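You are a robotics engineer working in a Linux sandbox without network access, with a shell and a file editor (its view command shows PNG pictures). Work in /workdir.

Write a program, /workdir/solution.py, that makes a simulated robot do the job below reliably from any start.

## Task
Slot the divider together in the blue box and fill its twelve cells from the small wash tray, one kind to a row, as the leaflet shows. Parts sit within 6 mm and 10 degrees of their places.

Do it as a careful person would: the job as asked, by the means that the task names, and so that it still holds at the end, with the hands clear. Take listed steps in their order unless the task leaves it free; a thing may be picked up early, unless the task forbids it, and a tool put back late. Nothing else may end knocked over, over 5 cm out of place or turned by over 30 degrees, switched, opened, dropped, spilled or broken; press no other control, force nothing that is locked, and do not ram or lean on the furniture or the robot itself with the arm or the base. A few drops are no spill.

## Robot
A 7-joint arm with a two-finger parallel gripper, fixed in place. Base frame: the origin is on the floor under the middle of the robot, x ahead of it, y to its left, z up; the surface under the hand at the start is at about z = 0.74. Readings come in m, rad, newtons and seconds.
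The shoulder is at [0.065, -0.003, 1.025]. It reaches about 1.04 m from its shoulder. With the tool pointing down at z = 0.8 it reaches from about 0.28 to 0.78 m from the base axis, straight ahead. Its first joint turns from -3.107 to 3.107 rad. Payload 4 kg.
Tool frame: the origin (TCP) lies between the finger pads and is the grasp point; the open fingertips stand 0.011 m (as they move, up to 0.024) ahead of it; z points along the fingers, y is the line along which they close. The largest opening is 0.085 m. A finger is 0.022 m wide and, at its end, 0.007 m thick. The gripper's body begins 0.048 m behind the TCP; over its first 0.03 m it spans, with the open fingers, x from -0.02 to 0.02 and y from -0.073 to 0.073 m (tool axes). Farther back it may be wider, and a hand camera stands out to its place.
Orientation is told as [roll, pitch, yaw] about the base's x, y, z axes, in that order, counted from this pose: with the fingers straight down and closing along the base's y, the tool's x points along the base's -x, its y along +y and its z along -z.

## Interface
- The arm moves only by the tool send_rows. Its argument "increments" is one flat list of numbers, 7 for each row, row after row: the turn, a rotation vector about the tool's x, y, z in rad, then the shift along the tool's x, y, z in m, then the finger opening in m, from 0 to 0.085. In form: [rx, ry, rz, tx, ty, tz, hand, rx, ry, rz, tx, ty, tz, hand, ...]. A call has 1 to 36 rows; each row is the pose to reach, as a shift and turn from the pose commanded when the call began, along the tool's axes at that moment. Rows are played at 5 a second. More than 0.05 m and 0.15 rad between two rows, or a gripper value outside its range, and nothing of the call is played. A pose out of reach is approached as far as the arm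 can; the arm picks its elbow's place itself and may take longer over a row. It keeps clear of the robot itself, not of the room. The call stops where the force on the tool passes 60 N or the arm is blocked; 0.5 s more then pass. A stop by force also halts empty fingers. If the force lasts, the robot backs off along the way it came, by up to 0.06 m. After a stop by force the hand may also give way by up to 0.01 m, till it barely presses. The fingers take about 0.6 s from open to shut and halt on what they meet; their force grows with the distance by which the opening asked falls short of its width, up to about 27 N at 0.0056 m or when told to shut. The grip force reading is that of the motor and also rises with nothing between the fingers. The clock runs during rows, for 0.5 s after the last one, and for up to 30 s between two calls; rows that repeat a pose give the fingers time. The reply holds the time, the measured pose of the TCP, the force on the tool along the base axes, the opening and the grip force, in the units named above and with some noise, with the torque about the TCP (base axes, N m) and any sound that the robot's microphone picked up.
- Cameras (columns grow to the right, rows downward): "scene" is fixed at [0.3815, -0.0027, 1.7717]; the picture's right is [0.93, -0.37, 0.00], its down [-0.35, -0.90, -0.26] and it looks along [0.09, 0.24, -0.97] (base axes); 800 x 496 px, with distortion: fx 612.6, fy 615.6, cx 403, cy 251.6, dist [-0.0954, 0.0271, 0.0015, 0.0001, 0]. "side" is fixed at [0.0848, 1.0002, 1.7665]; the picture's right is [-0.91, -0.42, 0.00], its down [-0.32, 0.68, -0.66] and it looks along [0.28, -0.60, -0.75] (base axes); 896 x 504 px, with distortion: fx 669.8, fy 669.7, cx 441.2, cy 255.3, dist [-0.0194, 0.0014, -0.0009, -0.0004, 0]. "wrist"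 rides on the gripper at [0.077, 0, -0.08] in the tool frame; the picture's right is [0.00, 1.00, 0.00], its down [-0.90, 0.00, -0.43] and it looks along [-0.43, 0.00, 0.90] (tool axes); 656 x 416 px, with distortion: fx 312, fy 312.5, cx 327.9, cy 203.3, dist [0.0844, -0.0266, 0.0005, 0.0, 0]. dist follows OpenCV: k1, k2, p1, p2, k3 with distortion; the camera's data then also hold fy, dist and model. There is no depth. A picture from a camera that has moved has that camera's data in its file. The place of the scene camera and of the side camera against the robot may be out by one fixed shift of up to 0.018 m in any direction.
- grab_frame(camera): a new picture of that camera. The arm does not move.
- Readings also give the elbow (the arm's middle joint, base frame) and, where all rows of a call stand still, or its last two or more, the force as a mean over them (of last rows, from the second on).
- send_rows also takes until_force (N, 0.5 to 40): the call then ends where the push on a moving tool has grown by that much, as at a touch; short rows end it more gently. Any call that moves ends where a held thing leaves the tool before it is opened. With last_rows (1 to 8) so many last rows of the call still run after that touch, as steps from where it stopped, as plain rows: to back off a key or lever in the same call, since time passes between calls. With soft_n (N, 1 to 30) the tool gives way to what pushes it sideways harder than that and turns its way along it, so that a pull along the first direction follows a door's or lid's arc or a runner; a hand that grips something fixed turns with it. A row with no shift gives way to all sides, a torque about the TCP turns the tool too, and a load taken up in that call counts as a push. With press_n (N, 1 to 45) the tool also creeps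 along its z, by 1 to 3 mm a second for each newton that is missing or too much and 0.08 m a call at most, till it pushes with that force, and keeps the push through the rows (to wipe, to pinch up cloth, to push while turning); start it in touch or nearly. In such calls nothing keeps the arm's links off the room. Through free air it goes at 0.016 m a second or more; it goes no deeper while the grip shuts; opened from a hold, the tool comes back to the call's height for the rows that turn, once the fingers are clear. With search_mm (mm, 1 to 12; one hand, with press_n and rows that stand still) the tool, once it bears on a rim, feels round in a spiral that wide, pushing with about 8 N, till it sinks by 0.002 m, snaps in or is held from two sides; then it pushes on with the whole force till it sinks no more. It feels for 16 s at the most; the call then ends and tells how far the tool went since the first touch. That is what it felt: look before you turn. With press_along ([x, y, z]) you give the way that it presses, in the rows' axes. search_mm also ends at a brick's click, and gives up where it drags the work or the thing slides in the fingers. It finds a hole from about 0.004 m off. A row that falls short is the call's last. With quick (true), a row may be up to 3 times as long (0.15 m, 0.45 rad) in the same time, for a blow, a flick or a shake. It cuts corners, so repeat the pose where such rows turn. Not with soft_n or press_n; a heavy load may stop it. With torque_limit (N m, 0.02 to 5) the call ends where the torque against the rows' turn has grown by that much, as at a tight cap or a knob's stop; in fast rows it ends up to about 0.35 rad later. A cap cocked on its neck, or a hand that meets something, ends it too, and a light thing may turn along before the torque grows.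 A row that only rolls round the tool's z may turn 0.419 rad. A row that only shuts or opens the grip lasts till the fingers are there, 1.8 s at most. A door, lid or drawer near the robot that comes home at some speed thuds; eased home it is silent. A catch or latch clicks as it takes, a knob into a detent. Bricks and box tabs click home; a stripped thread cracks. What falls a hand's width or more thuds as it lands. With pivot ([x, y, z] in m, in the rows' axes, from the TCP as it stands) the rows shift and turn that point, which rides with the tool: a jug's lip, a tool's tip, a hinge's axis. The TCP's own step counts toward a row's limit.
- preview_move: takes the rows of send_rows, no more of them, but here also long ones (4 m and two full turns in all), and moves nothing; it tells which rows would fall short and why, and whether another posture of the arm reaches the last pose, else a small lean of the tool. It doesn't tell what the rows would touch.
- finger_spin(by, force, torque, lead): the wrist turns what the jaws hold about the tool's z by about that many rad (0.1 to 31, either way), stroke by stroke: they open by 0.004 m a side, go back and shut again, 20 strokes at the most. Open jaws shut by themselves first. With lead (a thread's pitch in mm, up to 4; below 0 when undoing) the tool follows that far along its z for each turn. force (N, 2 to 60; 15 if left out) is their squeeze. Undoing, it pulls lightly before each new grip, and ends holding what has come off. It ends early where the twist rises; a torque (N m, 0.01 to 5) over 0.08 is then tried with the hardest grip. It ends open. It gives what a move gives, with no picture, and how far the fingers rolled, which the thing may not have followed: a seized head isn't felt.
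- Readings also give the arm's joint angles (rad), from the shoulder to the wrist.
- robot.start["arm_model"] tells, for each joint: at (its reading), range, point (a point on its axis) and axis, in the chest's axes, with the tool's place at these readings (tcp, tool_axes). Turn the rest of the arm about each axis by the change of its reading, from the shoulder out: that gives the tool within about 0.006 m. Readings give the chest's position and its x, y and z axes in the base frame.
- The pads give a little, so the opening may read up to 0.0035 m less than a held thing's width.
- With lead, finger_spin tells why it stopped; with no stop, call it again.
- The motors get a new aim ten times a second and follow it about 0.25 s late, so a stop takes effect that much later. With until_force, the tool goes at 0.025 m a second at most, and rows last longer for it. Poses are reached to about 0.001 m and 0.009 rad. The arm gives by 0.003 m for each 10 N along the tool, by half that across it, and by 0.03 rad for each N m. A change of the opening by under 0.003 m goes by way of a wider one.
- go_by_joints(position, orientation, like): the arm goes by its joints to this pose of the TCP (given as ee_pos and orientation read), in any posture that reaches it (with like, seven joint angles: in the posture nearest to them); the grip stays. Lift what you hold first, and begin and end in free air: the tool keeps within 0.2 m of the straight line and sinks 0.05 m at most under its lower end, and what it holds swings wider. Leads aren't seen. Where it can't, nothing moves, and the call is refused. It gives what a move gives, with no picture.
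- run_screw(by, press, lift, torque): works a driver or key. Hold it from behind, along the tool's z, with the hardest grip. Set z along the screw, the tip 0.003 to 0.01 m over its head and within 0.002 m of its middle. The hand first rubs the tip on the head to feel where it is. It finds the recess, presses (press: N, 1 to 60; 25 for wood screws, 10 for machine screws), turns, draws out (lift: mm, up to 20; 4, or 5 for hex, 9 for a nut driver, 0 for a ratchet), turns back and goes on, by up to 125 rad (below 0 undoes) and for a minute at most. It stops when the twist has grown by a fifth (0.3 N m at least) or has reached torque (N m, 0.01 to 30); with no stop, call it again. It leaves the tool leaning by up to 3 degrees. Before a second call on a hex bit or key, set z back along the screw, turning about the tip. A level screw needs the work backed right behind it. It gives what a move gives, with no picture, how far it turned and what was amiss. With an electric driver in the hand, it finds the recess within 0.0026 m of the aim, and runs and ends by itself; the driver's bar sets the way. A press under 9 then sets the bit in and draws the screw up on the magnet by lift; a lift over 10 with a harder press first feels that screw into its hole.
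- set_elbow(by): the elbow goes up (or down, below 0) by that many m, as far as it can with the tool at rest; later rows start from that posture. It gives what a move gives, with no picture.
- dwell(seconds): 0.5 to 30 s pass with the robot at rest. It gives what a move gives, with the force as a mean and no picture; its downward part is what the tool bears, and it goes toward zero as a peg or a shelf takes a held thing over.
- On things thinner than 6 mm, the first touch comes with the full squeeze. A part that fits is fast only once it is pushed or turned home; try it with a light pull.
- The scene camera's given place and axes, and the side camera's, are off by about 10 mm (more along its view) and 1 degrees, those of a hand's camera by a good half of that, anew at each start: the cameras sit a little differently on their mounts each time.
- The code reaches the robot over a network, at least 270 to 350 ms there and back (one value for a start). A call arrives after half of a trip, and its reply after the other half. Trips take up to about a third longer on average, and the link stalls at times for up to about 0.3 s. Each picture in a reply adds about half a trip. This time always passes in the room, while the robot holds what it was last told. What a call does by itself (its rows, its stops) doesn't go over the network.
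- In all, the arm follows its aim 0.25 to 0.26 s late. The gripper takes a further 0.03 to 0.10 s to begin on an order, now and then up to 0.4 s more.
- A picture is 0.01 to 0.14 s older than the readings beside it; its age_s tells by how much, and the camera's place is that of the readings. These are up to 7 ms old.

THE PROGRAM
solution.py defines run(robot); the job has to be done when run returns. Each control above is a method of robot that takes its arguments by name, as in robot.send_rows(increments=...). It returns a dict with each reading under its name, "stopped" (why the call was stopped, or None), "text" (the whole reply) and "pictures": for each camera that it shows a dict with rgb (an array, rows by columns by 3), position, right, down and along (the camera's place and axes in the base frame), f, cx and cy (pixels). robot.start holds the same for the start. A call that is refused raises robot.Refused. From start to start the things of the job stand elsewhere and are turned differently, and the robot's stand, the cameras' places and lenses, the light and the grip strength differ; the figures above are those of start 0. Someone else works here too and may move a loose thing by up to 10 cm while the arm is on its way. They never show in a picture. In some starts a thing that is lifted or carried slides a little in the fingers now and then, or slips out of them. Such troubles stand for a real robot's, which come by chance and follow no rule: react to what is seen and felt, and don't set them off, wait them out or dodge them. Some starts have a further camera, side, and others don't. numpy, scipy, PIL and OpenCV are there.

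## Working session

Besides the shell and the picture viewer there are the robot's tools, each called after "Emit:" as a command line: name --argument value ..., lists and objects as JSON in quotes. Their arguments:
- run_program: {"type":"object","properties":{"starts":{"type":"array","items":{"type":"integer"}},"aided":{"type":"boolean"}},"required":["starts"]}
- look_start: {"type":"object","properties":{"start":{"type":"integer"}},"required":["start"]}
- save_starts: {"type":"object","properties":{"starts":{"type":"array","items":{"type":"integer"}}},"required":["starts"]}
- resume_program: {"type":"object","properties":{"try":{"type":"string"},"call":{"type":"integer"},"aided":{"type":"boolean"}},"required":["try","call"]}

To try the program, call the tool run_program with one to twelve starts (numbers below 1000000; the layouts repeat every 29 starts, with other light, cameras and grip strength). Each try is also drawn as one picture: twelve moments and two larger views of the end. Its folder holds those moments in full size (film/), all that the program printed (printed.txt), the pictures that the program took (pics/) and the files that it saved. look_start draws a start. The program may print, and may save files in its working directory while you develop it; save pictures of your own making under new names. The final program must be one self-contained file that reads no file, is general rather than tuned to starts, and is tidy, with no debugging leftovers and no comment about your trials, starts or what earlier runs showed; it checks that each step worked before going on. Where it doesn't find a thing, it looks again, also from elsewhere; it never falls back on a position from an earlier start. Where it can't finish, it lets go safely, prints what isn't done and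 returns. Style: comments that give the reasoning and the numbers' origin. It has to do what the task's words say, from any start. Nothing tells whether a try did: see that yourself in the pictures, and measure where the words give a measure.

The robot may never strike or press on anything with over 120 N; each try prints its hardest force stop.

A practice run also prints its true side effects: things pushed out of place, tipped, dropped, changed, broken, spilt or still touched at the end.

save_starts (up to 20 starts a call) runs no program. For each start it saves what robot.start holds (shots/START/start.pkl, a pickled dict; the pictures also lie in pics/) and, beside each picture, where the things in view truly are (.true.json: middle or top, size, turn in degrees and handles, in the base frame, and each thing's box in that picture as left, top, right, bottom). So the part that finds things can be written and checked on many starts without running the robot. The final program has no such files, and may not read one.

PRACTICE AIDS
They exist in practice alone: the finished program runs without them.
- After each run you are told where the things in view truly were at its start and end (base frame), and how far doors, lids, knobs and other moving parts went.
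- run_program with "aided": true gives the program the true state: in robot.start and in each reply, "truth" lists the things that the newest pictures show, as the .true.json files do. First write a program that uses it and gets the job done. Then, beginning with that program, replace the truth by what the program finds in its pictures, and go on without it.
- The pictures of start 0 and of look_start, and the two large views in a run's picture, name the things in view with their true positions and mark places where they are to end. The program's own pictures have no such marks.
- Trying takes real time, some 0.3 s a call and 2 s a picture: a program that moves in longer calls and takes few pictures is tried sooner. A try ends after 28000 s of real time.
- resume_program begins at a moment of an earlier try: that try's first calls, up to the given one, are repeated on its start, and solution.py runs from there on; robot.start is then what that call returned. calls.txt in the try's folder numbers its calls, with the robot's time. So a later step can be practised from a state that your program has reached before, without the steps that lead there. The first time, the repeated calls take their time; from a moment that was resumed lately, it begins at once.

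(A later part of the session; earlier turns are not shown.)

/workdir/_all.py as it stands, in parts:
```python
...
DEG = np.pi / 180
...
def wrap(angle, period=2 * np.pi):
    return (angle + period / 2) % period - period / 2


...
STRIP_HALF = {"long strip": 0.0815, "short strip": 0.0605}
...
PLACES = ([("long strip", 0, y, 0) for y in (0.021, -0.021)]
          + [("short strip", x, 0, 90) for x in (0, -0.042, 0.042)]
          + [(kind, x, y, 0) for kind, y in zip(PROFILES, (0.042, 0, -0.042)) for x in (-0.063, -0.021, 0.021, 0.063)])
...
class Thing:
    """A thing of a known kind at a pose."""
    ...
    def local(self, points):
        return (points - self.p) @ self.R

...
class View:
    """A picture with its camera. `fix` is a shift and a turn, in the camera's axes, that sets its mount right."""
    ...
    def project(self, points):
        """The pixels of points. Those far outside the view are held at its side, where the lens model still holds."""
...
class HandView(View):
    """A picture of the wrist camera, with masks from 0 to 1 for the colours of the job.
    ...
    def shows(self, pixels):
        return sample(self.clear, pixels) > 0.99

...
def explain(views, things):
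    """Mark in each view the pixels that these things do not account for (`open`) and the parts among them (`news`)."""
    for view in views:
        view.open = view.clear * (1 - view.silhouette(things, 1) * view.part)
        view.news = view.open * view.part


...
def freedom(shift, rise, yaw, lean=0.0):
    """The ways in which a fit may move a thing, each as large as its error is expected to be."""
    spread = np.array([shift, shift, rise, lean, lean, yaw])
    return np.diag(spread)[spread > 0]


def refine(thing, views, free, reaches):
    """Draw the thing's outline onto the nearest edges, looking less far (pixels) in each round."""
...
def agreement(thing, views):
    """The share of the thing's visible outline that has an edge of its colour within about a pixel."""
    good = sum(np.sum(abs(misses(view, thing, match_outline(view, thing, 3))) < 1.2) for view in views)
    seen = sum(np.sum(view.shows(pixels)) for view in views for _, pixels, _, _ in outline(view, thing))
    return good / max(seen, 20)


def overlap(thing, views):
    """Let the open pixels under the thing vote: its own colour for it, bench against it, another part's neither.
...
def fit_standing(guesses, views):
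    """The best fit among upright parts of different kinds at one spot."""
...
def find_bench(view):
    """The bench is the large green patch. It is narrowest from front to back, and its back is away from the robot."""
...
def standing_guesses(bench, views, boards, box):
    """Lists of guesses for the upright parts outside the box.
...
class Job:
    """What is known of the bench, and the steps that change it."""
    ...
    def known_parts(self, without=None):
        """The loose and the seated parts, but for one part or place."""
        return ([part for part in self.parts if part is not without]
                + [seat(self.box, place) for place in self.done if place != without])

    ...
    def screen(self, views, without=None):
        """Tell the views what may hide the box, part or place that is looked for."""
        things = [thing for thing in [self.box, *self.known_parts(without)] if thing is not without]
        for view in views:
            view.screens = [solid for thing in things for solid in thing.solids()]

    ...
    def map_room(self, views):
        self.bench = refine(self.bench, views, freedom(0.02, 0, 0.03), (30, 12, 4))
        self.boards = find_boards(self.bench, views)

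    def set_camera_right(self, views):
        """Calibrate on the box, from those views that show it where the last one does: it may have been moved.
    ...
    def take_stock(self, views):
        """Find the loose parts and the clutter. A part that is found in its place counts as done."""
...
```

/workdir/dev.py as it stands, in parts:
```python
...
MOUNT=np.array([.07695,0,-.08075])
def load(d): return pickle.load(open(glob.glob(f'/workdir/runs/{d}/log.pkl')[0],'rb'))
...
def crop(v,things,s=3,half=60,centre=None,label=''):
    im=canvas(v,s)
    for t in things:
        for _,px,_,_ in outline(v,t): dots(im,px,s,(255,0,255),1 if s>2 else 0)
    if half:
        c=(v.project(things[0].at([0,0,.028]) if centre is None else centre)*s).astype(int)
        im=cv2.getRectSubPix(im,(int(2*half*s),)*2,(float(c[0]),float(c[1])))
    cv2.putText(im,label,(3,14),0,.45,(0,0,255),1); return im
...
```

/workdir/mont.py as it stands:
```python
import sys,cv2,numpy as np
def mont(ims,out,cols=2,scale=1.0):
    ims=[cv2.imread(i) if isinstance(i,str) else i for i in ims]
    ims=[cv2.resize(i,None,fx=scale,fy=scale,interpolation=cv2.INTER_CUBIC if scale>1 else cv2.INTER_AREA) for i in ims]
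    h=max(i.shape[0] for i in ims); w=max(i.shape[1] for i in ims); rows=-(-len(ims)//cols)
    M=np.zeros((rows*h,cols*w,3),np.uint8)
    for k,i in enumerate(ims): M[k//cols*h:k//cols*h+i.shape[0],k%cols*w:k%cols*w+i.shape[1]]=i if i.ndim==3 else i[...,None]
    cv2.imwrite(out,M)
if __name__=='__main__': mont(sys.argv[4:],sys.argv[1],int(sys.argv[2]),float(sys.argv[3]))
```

View /workdir/v/a.png

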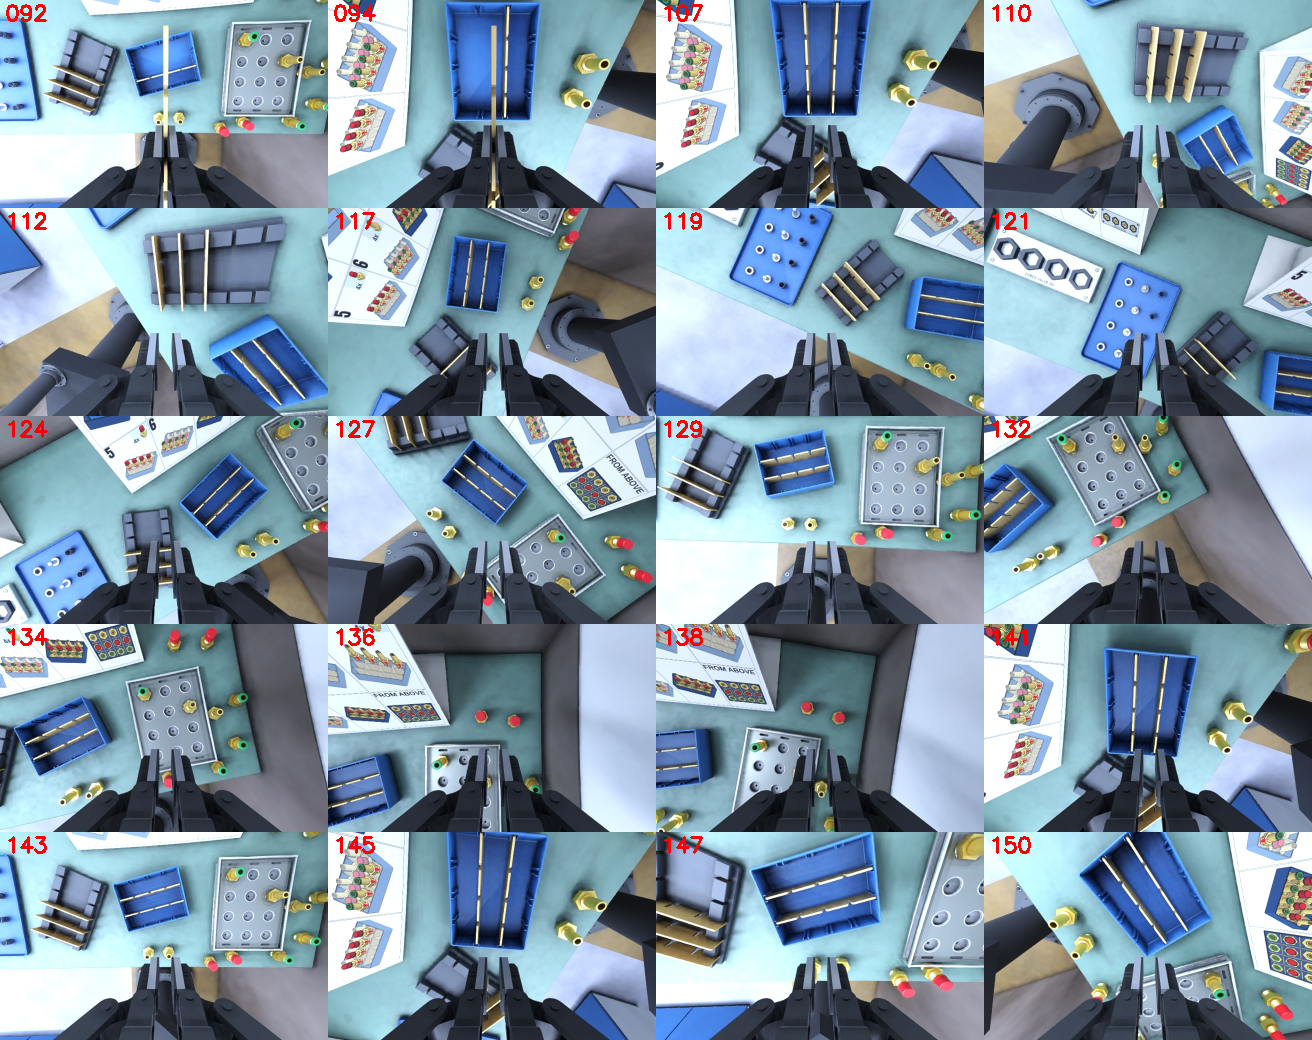

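```bash
cd /workdir && cat > t77.py <<'E'
from dev import *
from PIL import Image
def pic(f):
    j=json.load(open(f[:-4]+'.json')); j['rgb']=np.array(Image.open(f).convert('RGB')); return j
d='runs/037_start2022'
fix,P,box=pickle.load(open('v/2022.pkl','rb')); P=[Thing(*p) for p in P if p[0]!='long strip']
j=Job.__new__(Job); j.done=set(PLACES[:2]); j.box=Thing(*box); j.fix=fix; j.parts=P
V=[HandView(pic(f'{d}/pics/{n}_wrist.png'),fix,MOUNT,0.015) for n in (110,112)]
for part in [p for p in P if p.is_strip]:
    j.screen(V,part); explain(V,j.known_parts(part))
    fit=fit_standing([Thing(kind, part.p, part.R) for kind in STRIP_HALF], V)
    print(part.p*1e3,fit.kind,part.local(fit.p)*1e3,agreement(fit,V),overlap(fit,V)[1],[agreement(fit,[v]) for v in V],[agreement(part,[v]) for v in V])
ims=[crop(v,[p for p in P if p.is_strip]+[j.box],1.3,0) for v in V]
for n in ('060','089','094','107','141','145','147','150'):
    v=HandView(pic(f'{d}/pics/{n}_wrist.png'),fix,MOUNT,0.01); j.screen([v],j.box)
    b=refine(j.box,[v],freedom(0.003, 0, 0.02), (7, 4, 3)); c=refine(j.box,[v],freedom(0.005, 0, 0.05), (20,12,7, 4, 3))
    print(n,j.box.local(b.p)*1e3,agreement(b,[v]),j.box.local(c.p)*1e3,wrap(c.yaw-j.box.yaw)/DEG,agreement(c,[v]), open(f'{d}/pics/{n}_wrist.json').read()[-60:])
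    if n in ('089','141'): ims.append(crop(v,[j.box],1.3,0))
cv2.imwrite('v/a.png',np.vstack([np.hstack(ims[:2]),np.hstack(ims[2:])]))
E
./py t77.py
```

```text
[185.61 592.61 752.  ] short strip [-0.09 -0.18  0.  ] 0.39615384615384613 0.5064028454359074 [np.float64(0.45384615384615384), np.float64(0.3384615384615385)] [np.float64(0.4307692307692308), np.float64(0.34615384615384615)]
[220.93 606.7  752.  ] short strip [-0.11 -0.34  0.  ] 0.5977011494252874 0.6214618699692656 [np.float64(0.7076923076923077), np.float64(0.48854961832061067)] [np.float64(0.5846153846153846), np.float64(0.549618320610687)]
[255.74 620.84 752.  ] short strip [-0.24 -0.95  0.  ] 0.6052631578947368 0.5340192028475332 [np.float64(0.8015267175572519), np.float64(0.4148148148148148)] [np.float64(0.48091603053435117), np.float64(0.5777777777777777)]
060 [-0.94 -0.33  0.  ] 0.9865470852017937 [-0.94 -0.33  0.  ] -0.09183189157357971 0.9865470852017937 -0.0266, 0.0005, 0.0, 0], "model": "radial", "age_s": 0.041}
089 [-0.9  -0.09  0.  ] 0.69 [-0.9  -0.09  0.  ] -0.0560682326403193 0.69  -0.0266, 0.0005, 0.0, 0], "model": "radial", "age_s": 0.04}
094 [-0.93 -0.32  0.  ] 0.9716312056737588 [-0.93 -0.31  0.  ] -0.07442809270031772 0.9716312056737588 -0.0266, 0.0005, 0.0, 0], "model": "radial", "age_s": 0.046}
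107 [-1.17 -0.57  0.  ] 0.9954954954954955 [-1.17 -0.57  0.  ] -0.012683261465052225 0.9954954954954955 -0.0266, 0.0005, 0.0, 0], "model": "radial", "age_s": 0.024}
141 [-1.12 -0.53  0.  ] 0.9706959706959707 [-1.12 -0.53  0.  ] 0.002099550436364849 0.9706959706959707 -0.0266, 0.0005, 0.0, 0], "model": "radial", "age_s": 0.044}
145 [-1.48 -0.69  0.  ] 0.9467213114754098 [-1.48 -0.69  0.  ] 0.012085604519249452 0.9467213114754098 -0.0266, 0.0005, 0.0, 0], "model": "radial", "age_s": 0.043}
147 [ 0.03 -0.66  0.  ] 0.910958904109589 [ 0.03 -0.66  0.  ] -0.024386997661673505 0.910958904109589 -0.0266, 0.0005, 0.0, 0], "model": "radial", "age_s": 0.026}
150 [ 1.55 -0.54  0.  ] 0.9407114624505929 [ 1.55 -0.54  0.  ] 0.07217884115046452 0.9407114624505929 -0.0266, 0.0005, 0.0, 0], "model": "radial", "age_s": 0.026}
```

View /workdir/v/a.png

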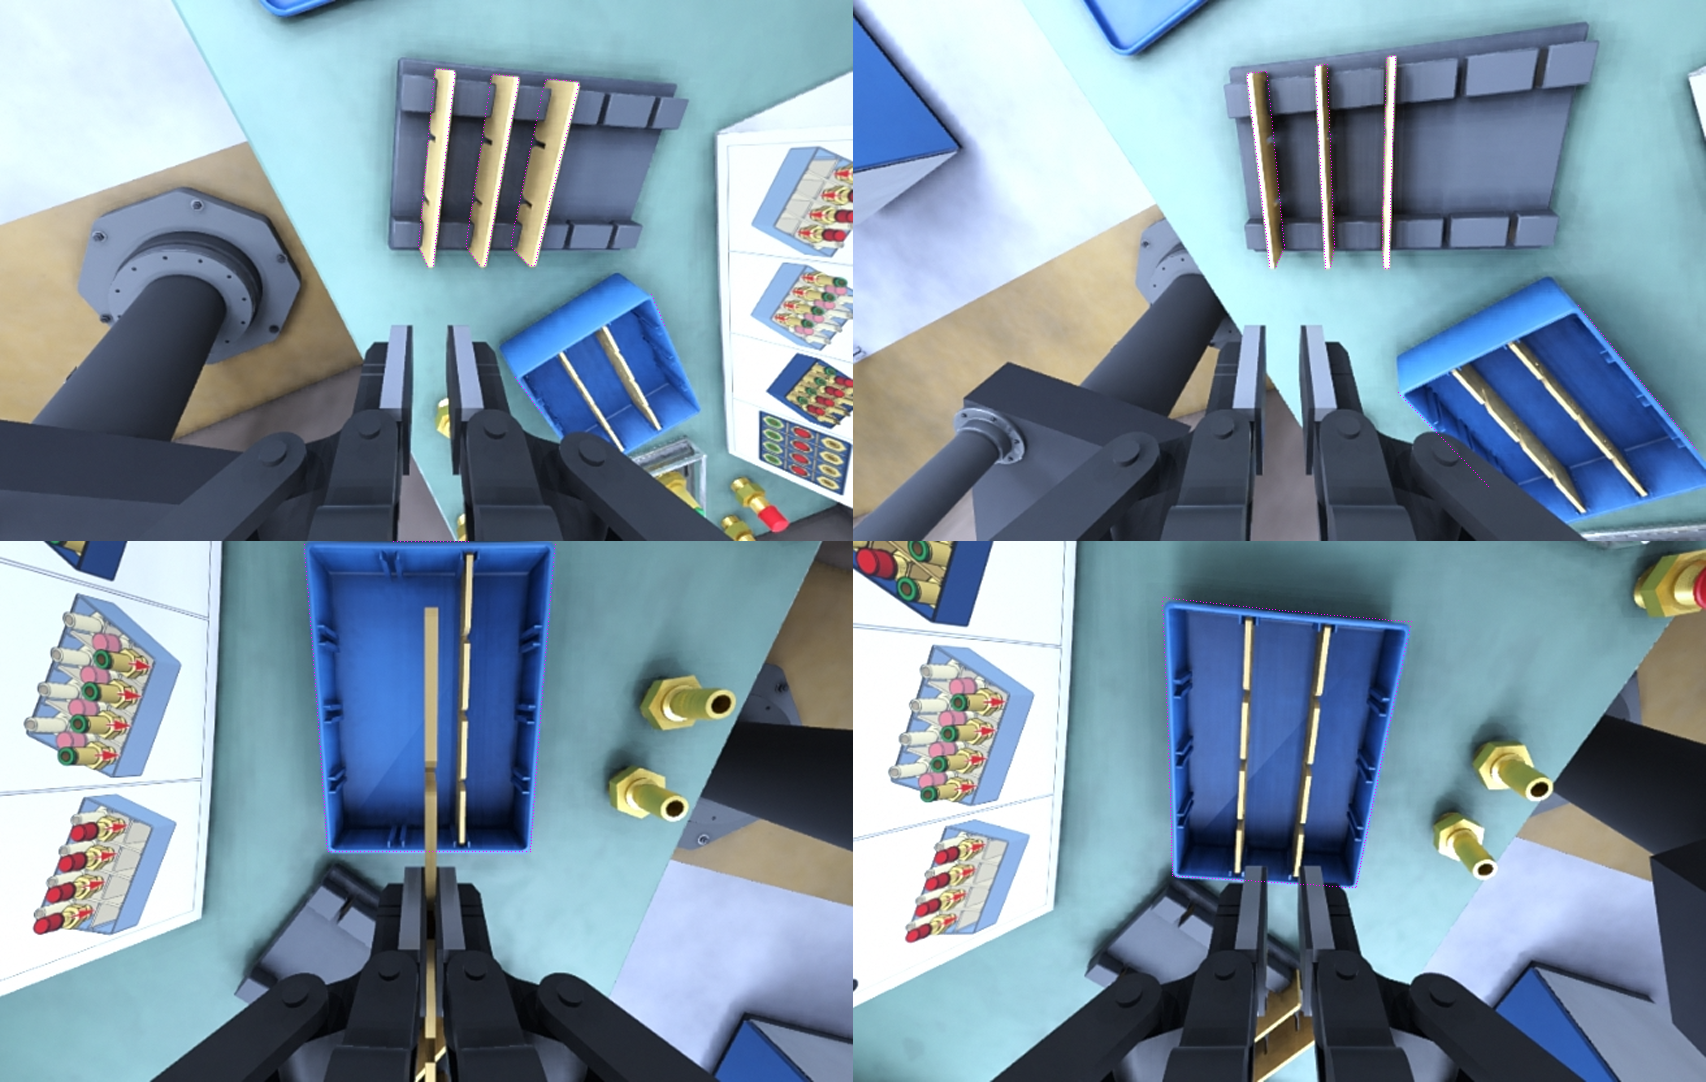

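```bash
cd /workdir && cat > t78.py <<'E'
from dev import *
from PIL import Image
from multiprocessing import Pool
import io,contextlib,resource
def pic(f):
    j=json.load(open(f[:-4]+'.json')); j['rgb']=np.array(Image.open(f).convert('RGB')); return j
def first(d):
    F=sorted(glob.glob(f'{d}/pics/*_wrist.png'))
    j=Job.__new__(Job); j.done=set(); j.box=None; j.fix=np.zeros(6); j.parts=[]; j.held=None; j.bumps=[]
    j.bench=find_bench(View(pic(sorted(glob.glob(f'{d}/pics/*_scene.png'))[0])))
    V=[HandView(pic(f),np.zeros(6),MOUNT,0.01) for f in F[1:14]]
    j.map_room(V[:10])
    any(map(j.note_box,reversed(V[:10]))); j.set_camera_right(V); j.map_room(V[:10])
    j.take_stock(V); return j,V
def one(d):
    o=io.StringIO(); t=time.process_time()
    with contextlib.redirect_stdout(o):
        try:
            j,V=first(d)
            print('   strips',np.array([p.dbg for p in j.parts if p.is_strip]).T.round(2).tolist(),'fittings min',np.min([p.dbg for p in j.parts if not p.is_strip],0),f'{time.process_time()-t:.1f}s peak {resource.getrusage(0).ru_maxrss/1024:.0f}')
        except Trouble as e: print('TROUBLE',e)
    return d+' '+o.getvalue()
if __name__=='__main__':
    with Pool(2) as p:
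        for r in p.imap(one,sorted(sum([glob.glob('runs/'+a) for a in sys.argv[1:]],[]))): print(r,end='')
E
./py t78.py '037_*' '031_*' | tee v/before.txt | cut -c1-220
```

```text
runs/031_start2001 SURVEY done 0 parts {'red nipple': 4, 'green coupling': 4, 'hose tail': 4, 'long strip': 2, 'short strip': 3} []
   strips [[0.9, 0.91, 0.93, 0.94, 0.86], [0.9, 0.94, 0.72, 0.84, 0.7]] fittings min [0.77 0.61] 11.8s peak 446
runs/031_start2002 SURVEY done 0 parts {'red nipple': 4, 'hose tail': 4, 'green coupling': 4, 'long strip': 2, 'short strip': 3} []
   strips [[0.89, 0.9, 0.85, 0.82, 0.75], [0.99, 0.97, 0.95, 0.96, 0.94]] fittings min [0.8  0.47] 12.6s peak 444
runs/031_start2003 SURVEY done 0 parts {'green coupling': 4, 'red nipple': 4, 'hose tail': 4, 'long strip': 2, 'short strip': 3} []
   strips [[0.87, 0.94, 0.86, 0.9, 0.89], [0.98, 0.95, 0.85, 0.79, 0.77]] fittings min [0.74 0.56] 11.3s peak 518
runs/031_start2004       try fit_standing hose tail [0.83 0.32 0.74] 0.0 [0.44 0.77]
      try fit_fallen red nipple [0.82 0.31 0.76] 96.829 [0.97 0.84]
SURVEY done 0 parts {'green coupling': 4, 'hose tail': 4, 'red nipple': 4, 'short strip': 3, 'long strip': 2} [('red nipple', 97)]
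   strips [[0.91, 0.87, 0.8, 0.86, 0.79], [0.8, 0.86, 0.9, 0.89, 0.99]] fittings min [0.83 0.5 ] 15.5s peak 519
runs/031_start2005 SURVEY done 0 parts {'green coupling': 4, 'red nipple': 4, 'hose tail': 4, 'short strip': 3, 'long strip': 2} []
   strips [[0.74, 0.81, 0.78, 0.8, 0.84], [0.83, 0.77, 0.84, 0.76, 0.9]] fittings min [0.78 0.41] 12.6s peak 519
runs/031_start2006 SURVEY done 0 parts {'red nipple': 4, 'green coupling': 4, 'hose tail': 4, 'long strip': 2, 'short strip': 3} []
   strips [[0.9, 0.89, 0.89, 0.86, 0.86], [0.95, 0.89, 0.92, 0.99, 1.06]] fittings min [0.78 0.67] 15.0s peak 519
runs/031_start2007 SURVEY done 0 parts {'red nipple': 4, 'green coupling': 4, 'hose tail': 4, 'short strip': 3, 'long strip': 2} []
   strips [[0.88, 0.87, 0.91, 0.9, 0.92], [0.96, 0.89, 1.07, 0.97, 1.03]] fittings min [0.78 0.59] 12.0s peak 519
runs/031_start2008 SURVEY done 0 parts {'red nipple': 4, 'hose tail': 4, 'green coupling': 4, 'short strip': 3, 'long strip': 2} []
   strips [[0.91, 0.92, 0.81, 0.89, 0.81], [0.91, 1.04, 1.02, 1.04, 1.06]] fittings min [0.76 0.6 ] 12.6s peak 521
runs/031_start2009       try fit_fallen green coupling [0.49 0.22 0.76] 99.019 [0.76 0.57]
SURVEY done 0 parts {'green coupling': 4, 'hose tail': 4, 'red nipple': 4, 'long strip': 2, 'short strip': 3} [('green coupling', 99)]
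   strips [[0.9, 0.89, 0.91, 0.8, 0.91], [1.01, 0.99, 0.83, 0.93, 0.92]] fittings min [0.76 0.51] 19.3s peak 519
runs/031_start2010 SURVEY done 0 parts {'green coupling': 4, 'red nipple': 4, 'hose tail': 4, 'short strip': 3, 'long strip': 2} []
   strips [[0.85, 0.9, 0.83, 0.88, 0.9], [0.87, 1.03, 1.01, 0.98, 0.89]] fittings min [0.73 0.38] 11.5s peak 521
runs/037_start2011 SURVEY done 0 parts {'red nipple': 4, 'hose tail': 4, 'green coupling': 4, 'short strip': 3, 'long strip': 2} []
   strips [[0.78, 0.94, 0.9, 0.77, 0.75], [1.09, 1.03, 1.1, 1.06, 0.95]] fittings min [0.86 0.69] 13.6s peak 519
runs/037_start2012 SURVEY done 0 parts {'green coupling': 4, 'red nipple': 4, 'hose tail': 4, 'short strip': 3, 'long strip': 2} []
   strips [[0.85, 0.84, 0.82, 0.89, 0.75], [0.83, 0.93, 0.95, 0.68, 0.78]] fittings min [0.71 0.4 ] 14.9s peak 521
runs/037_start2013 SURVEY done 0 parts {'red nipple': 4, 'green coupling': 4, 'hose tail': 4, 'long strip': 2, 'short strip': 3} []
   strips [[0.89, 0.93, 0.75, 0.87, 0.79], [0.79, 0.85, 0.89, 0.73, 0.76]] fittings min [0.8  0.55] 11.6s peak 521
runs/037_start2014 SURVEY done 0 parts {'red nipple': 4, 'green coupling': 4, 'hose tail': 4, 'long strip': 2, 'short strip': 3} []
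   strips [[0.92, 0.86, 0.79, 0.84, 0.91], [0.8, 0.88, 0.78, 0.82, 0.62]] fittings min [0.83 0.51] 11.9s peak 521
runs/037_start2015 SURVEY done 0 parts {'hose tail': 4, 'red nipple': 4, 'green coupling': 4, 'long strip': 2, 'short strip': 3} []
   strips [[0.9, 0.81, 0.72, 0.91, 0.88], [0.92, 0.82, 0.85, 0.9, 0.8]] fittings min [0.74 0.51] 12.8s peak 521
runs/037_start2016 SURVEY done 0 parts {'red nipple': 4, 'green coupling': 4, 'hose tail': 4, 'long strip': 2, 'short strip': 2} []
   strips [[0.84, 0.8, 0.75, 0.61], [0.78, 0.8, 0.53, 0.68]] fittings min [0.81 0.54] 11.7s peak 521
runs/037_start2017 SURVEY done 0 parts {'green coupling': 4, 'red nipple': 4, 'hose tail': 4, 'short strip': 3, 'long strip': 2} []
   strips [[0.8, 0.89, 0.81, 0.9, 0.93], [0.91, 0.98, 0.91, 1.1, 1.07]] fittings min [0.86 0.56] 12.2s peak 521
runs/037_start2018 SURVEY done 0 parts {'red nipple': 4, 'green coupling': 4, 'hose tail': 4, 'long strip': 2, 'short strip': 3} []
   strips [[0.89, 0.86, 0.73, 0.91, 0.9], [0.96, 0.93, 0.85, 0.71, 0.73]] fittings min [0.79 0.58] 12.9s peak 521
runs/037_start2019 SURVEY done 0 parts {'green coupling': 4, 'red nipple': 4, 'hose tail': 4, 'long strip': 2, 'short strip': 3} []
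   strips [[0.89, 0.92, 0.91, 0.92, 0.76], [1.0, 0.95, 0.75, 0.85, 0.82]] fittings min [0.83 0.55] 13.2s peak 521
runs/037_start2020 SURVEY done 0 parts {'green coupling': 4, 'red nipple': 4, 'hose tail': 4, 'long strip': 2, 'short strip': 3} []
   strips [[0.91, 0.91, 0.88, 0.84, 0.86], [1.04, 0.95, 1.03, 1.07, 1.04]] fittings min [0.64 0.59] 15.6s peak 521
runs/037_start2021 SURVEY done 0 parts {'red nipple': 4, 'hose tail': 4, 'green coupling': 4, 'long strip': 2, 'short strip': 3} []
   strips [[0.89, 0.84, 0.86, 0.87, 0.88], [1.05, 0.97, 1.05, 0.93, 0.85]] fittings min [0.78 0.51] 14.3s peak 521
runs/037_start2022 SURVEY done 0 parts {'red nipple': 4, 'green coupling': 4, 'hose tail': 4, 'long strip': 2, 'short strip': 3} []
   strips [[0.86, 0.76, 0.78, 0.83, 0.76], [0.79, 0.69, 0.66, 0.6, 0.58]] fittings min [0.86 0.49] 10.9s peak 521
```

```bash
cd /workdir && grep -n '"brass"' src/[a-w]_*.py; sed -n 335,360p src/h_job.py; sed -n 255,275p src/e_things.py; ./py - <<'E'
from t78 import *
j,V=first('runs/037_start2016')
S=[p for p in j.parts if p.is_strip]; c=np.array([.245,.45,.77])
print([(g[0].kind,g[0].p*1e3) for g in standing_guesses(j.bench,V,j.boards,j.box) if g[0].is_strip])
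I=[crop(v,S,2.2,90,c) for v in V if v.shows(v.project([c]))[0]]
I+=[I[0]*0]*(-len(I)%4)
cv2.imwrite('v/a.png',np.vstack([np.hstack(I[k:k+4]) for k in range(0,len(I),4)]))
E
```

```text
src/d_edges.py:24:THREAD, HEXAGON = (0.012, 0.001, 0.014, "brass"), (HEX_RADIUS, 0.014, 0.024, "brass")
src/d_edges.py:25:PROFILES = {"hose tail": [THREAD, HEXAGON, (0.008, 0.024, 0.060, "brass")],
src/d_edges.py:26:            "red nipple": [THREAD, HEXAGON, (0.0095, 0.024, 0.04, "brass"), (0.0115, 0.04, 0.058, "red")],
src/d_edges.py:27:            "green coupling": [THREAD, HEXAGON, (0.0105, 0.024, 0.049, "brass"), (0.0107, 0.052, 0.055, "green")]}
src/d_edges.py:36:                                  block(half - 0.002, STRIP_THICK / 2, 0, STRIP_HEIGHT)]), "brass")]
src/d_edges.py:161:TINTS = {"blue": (-0.5, -0.5, 1.0), "brass": (0.8, 0.2, -1.0), "red": (1.0, -1.0, 0.0),
src/e_things.py:40:            if other is not piece and (piece.colour == "brass" or other.depth < piece.depth):
        """The pads give a little, but by more than half a part's width only when it is gone."""
        if self.held and self.arm.width < 0.4 * self.held.width:
            kind, self.held = self.held.kind, None
            raise Trouble(f"a {kind} slipped from the fingers")

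    def measure_hold(self, view):
        """See how a strip sits in the fingers, as it has 1 mm of play in the box, and mask the held part."""
        part = self.held.carried(*view.tool)
        if part.is_strip:
            along, across = part.R[:, 0], view.tool[1][:, 1]
            part = refine(part, [view], np.c_[[0.001 * along, 0.0003 * across], np.zeros((2, 3))], (7, 3))
        was = self.held.carried(*view.tool); say('   hold', (part.middle - was.middle) @ view.tool[1] * 1e3, agreement(part, [view]), against(self, was), against(self, part))  #DBG
        self.held.p = part.seen_from(*view.tool).p
        view.clear *= 1 - view.silhouette([part], 3)

    # ---- Placing a part ----------------------------------------------------------------------------------------------

    def lower(self, goal, entry):
        """Lower the held part by touch from `entry` over the goal. Returns (landed, the way off what stopped it)."""
        arm, pose = self.arm, hand_for(self.held, goal)
        self.travel(raised(pose, lift_for(goal)))
        free_force, free_moment = arm.rest()
        arm.settle(raised(pose, entry))
        for _ in range(5):
            self.check_hold()
            if arm.creep(raised(pose, -0.007), 3, 0.002):  # there was nothing under it
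def notch_contrast(strip, views):
    """How unlike the strip are the places of its notches? Long strips are notched from above, short from below."""
    places, start = ((-0.042, 0, 0.042), 0.021) if strip.kind == "long strip" else ((-0.021, 0.021), 0.0)
    notches = np.array([[x, 0, start + z] for x in places for z in np.arange(0.003, 0.015, 0.002)])
    total = 0.0
    for view in views:
        pixels = view.project(strip.at([notches + [aside, 0, 0] for aside in (-0.007, 0, 0.007)]))
        left, notch, right = sample(view.rgb, pixels).astype(float)
        unlike = np.minimum(np.linalg.norm(notch - left, axis=1), np.linalg.norm(notch - right, axis=1))
        total += np.sum(unlike * sample(view.clear, pixels).min(0))
    return total


def by_notches(strip, views):
    """A strip's outline does not tell its top from its foot; its notches do."""
    flipped = Thing(strip.kind, strip.at(STRIP_HEIGHT * UP), strip.R @ np.diag([1, -1, -1]))
    return max(strip, flipped, key=lambda either: notch_contrast(either, views))
SURVEY done 0 parts {'red nipple': 4, 'green coupling': 4, 'hose tail': 4, 'long strip': 2, 'short strip': 2} []
[('long strip', array([290.59, 510.23, 752.  ])), ('long strip', array([276.46, 470.63, 752.  ])), ('long strip', array([214.25, 425.35, 752.  ])), ('long strip', array([246.77, 446.58, 752.  ]))]
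```

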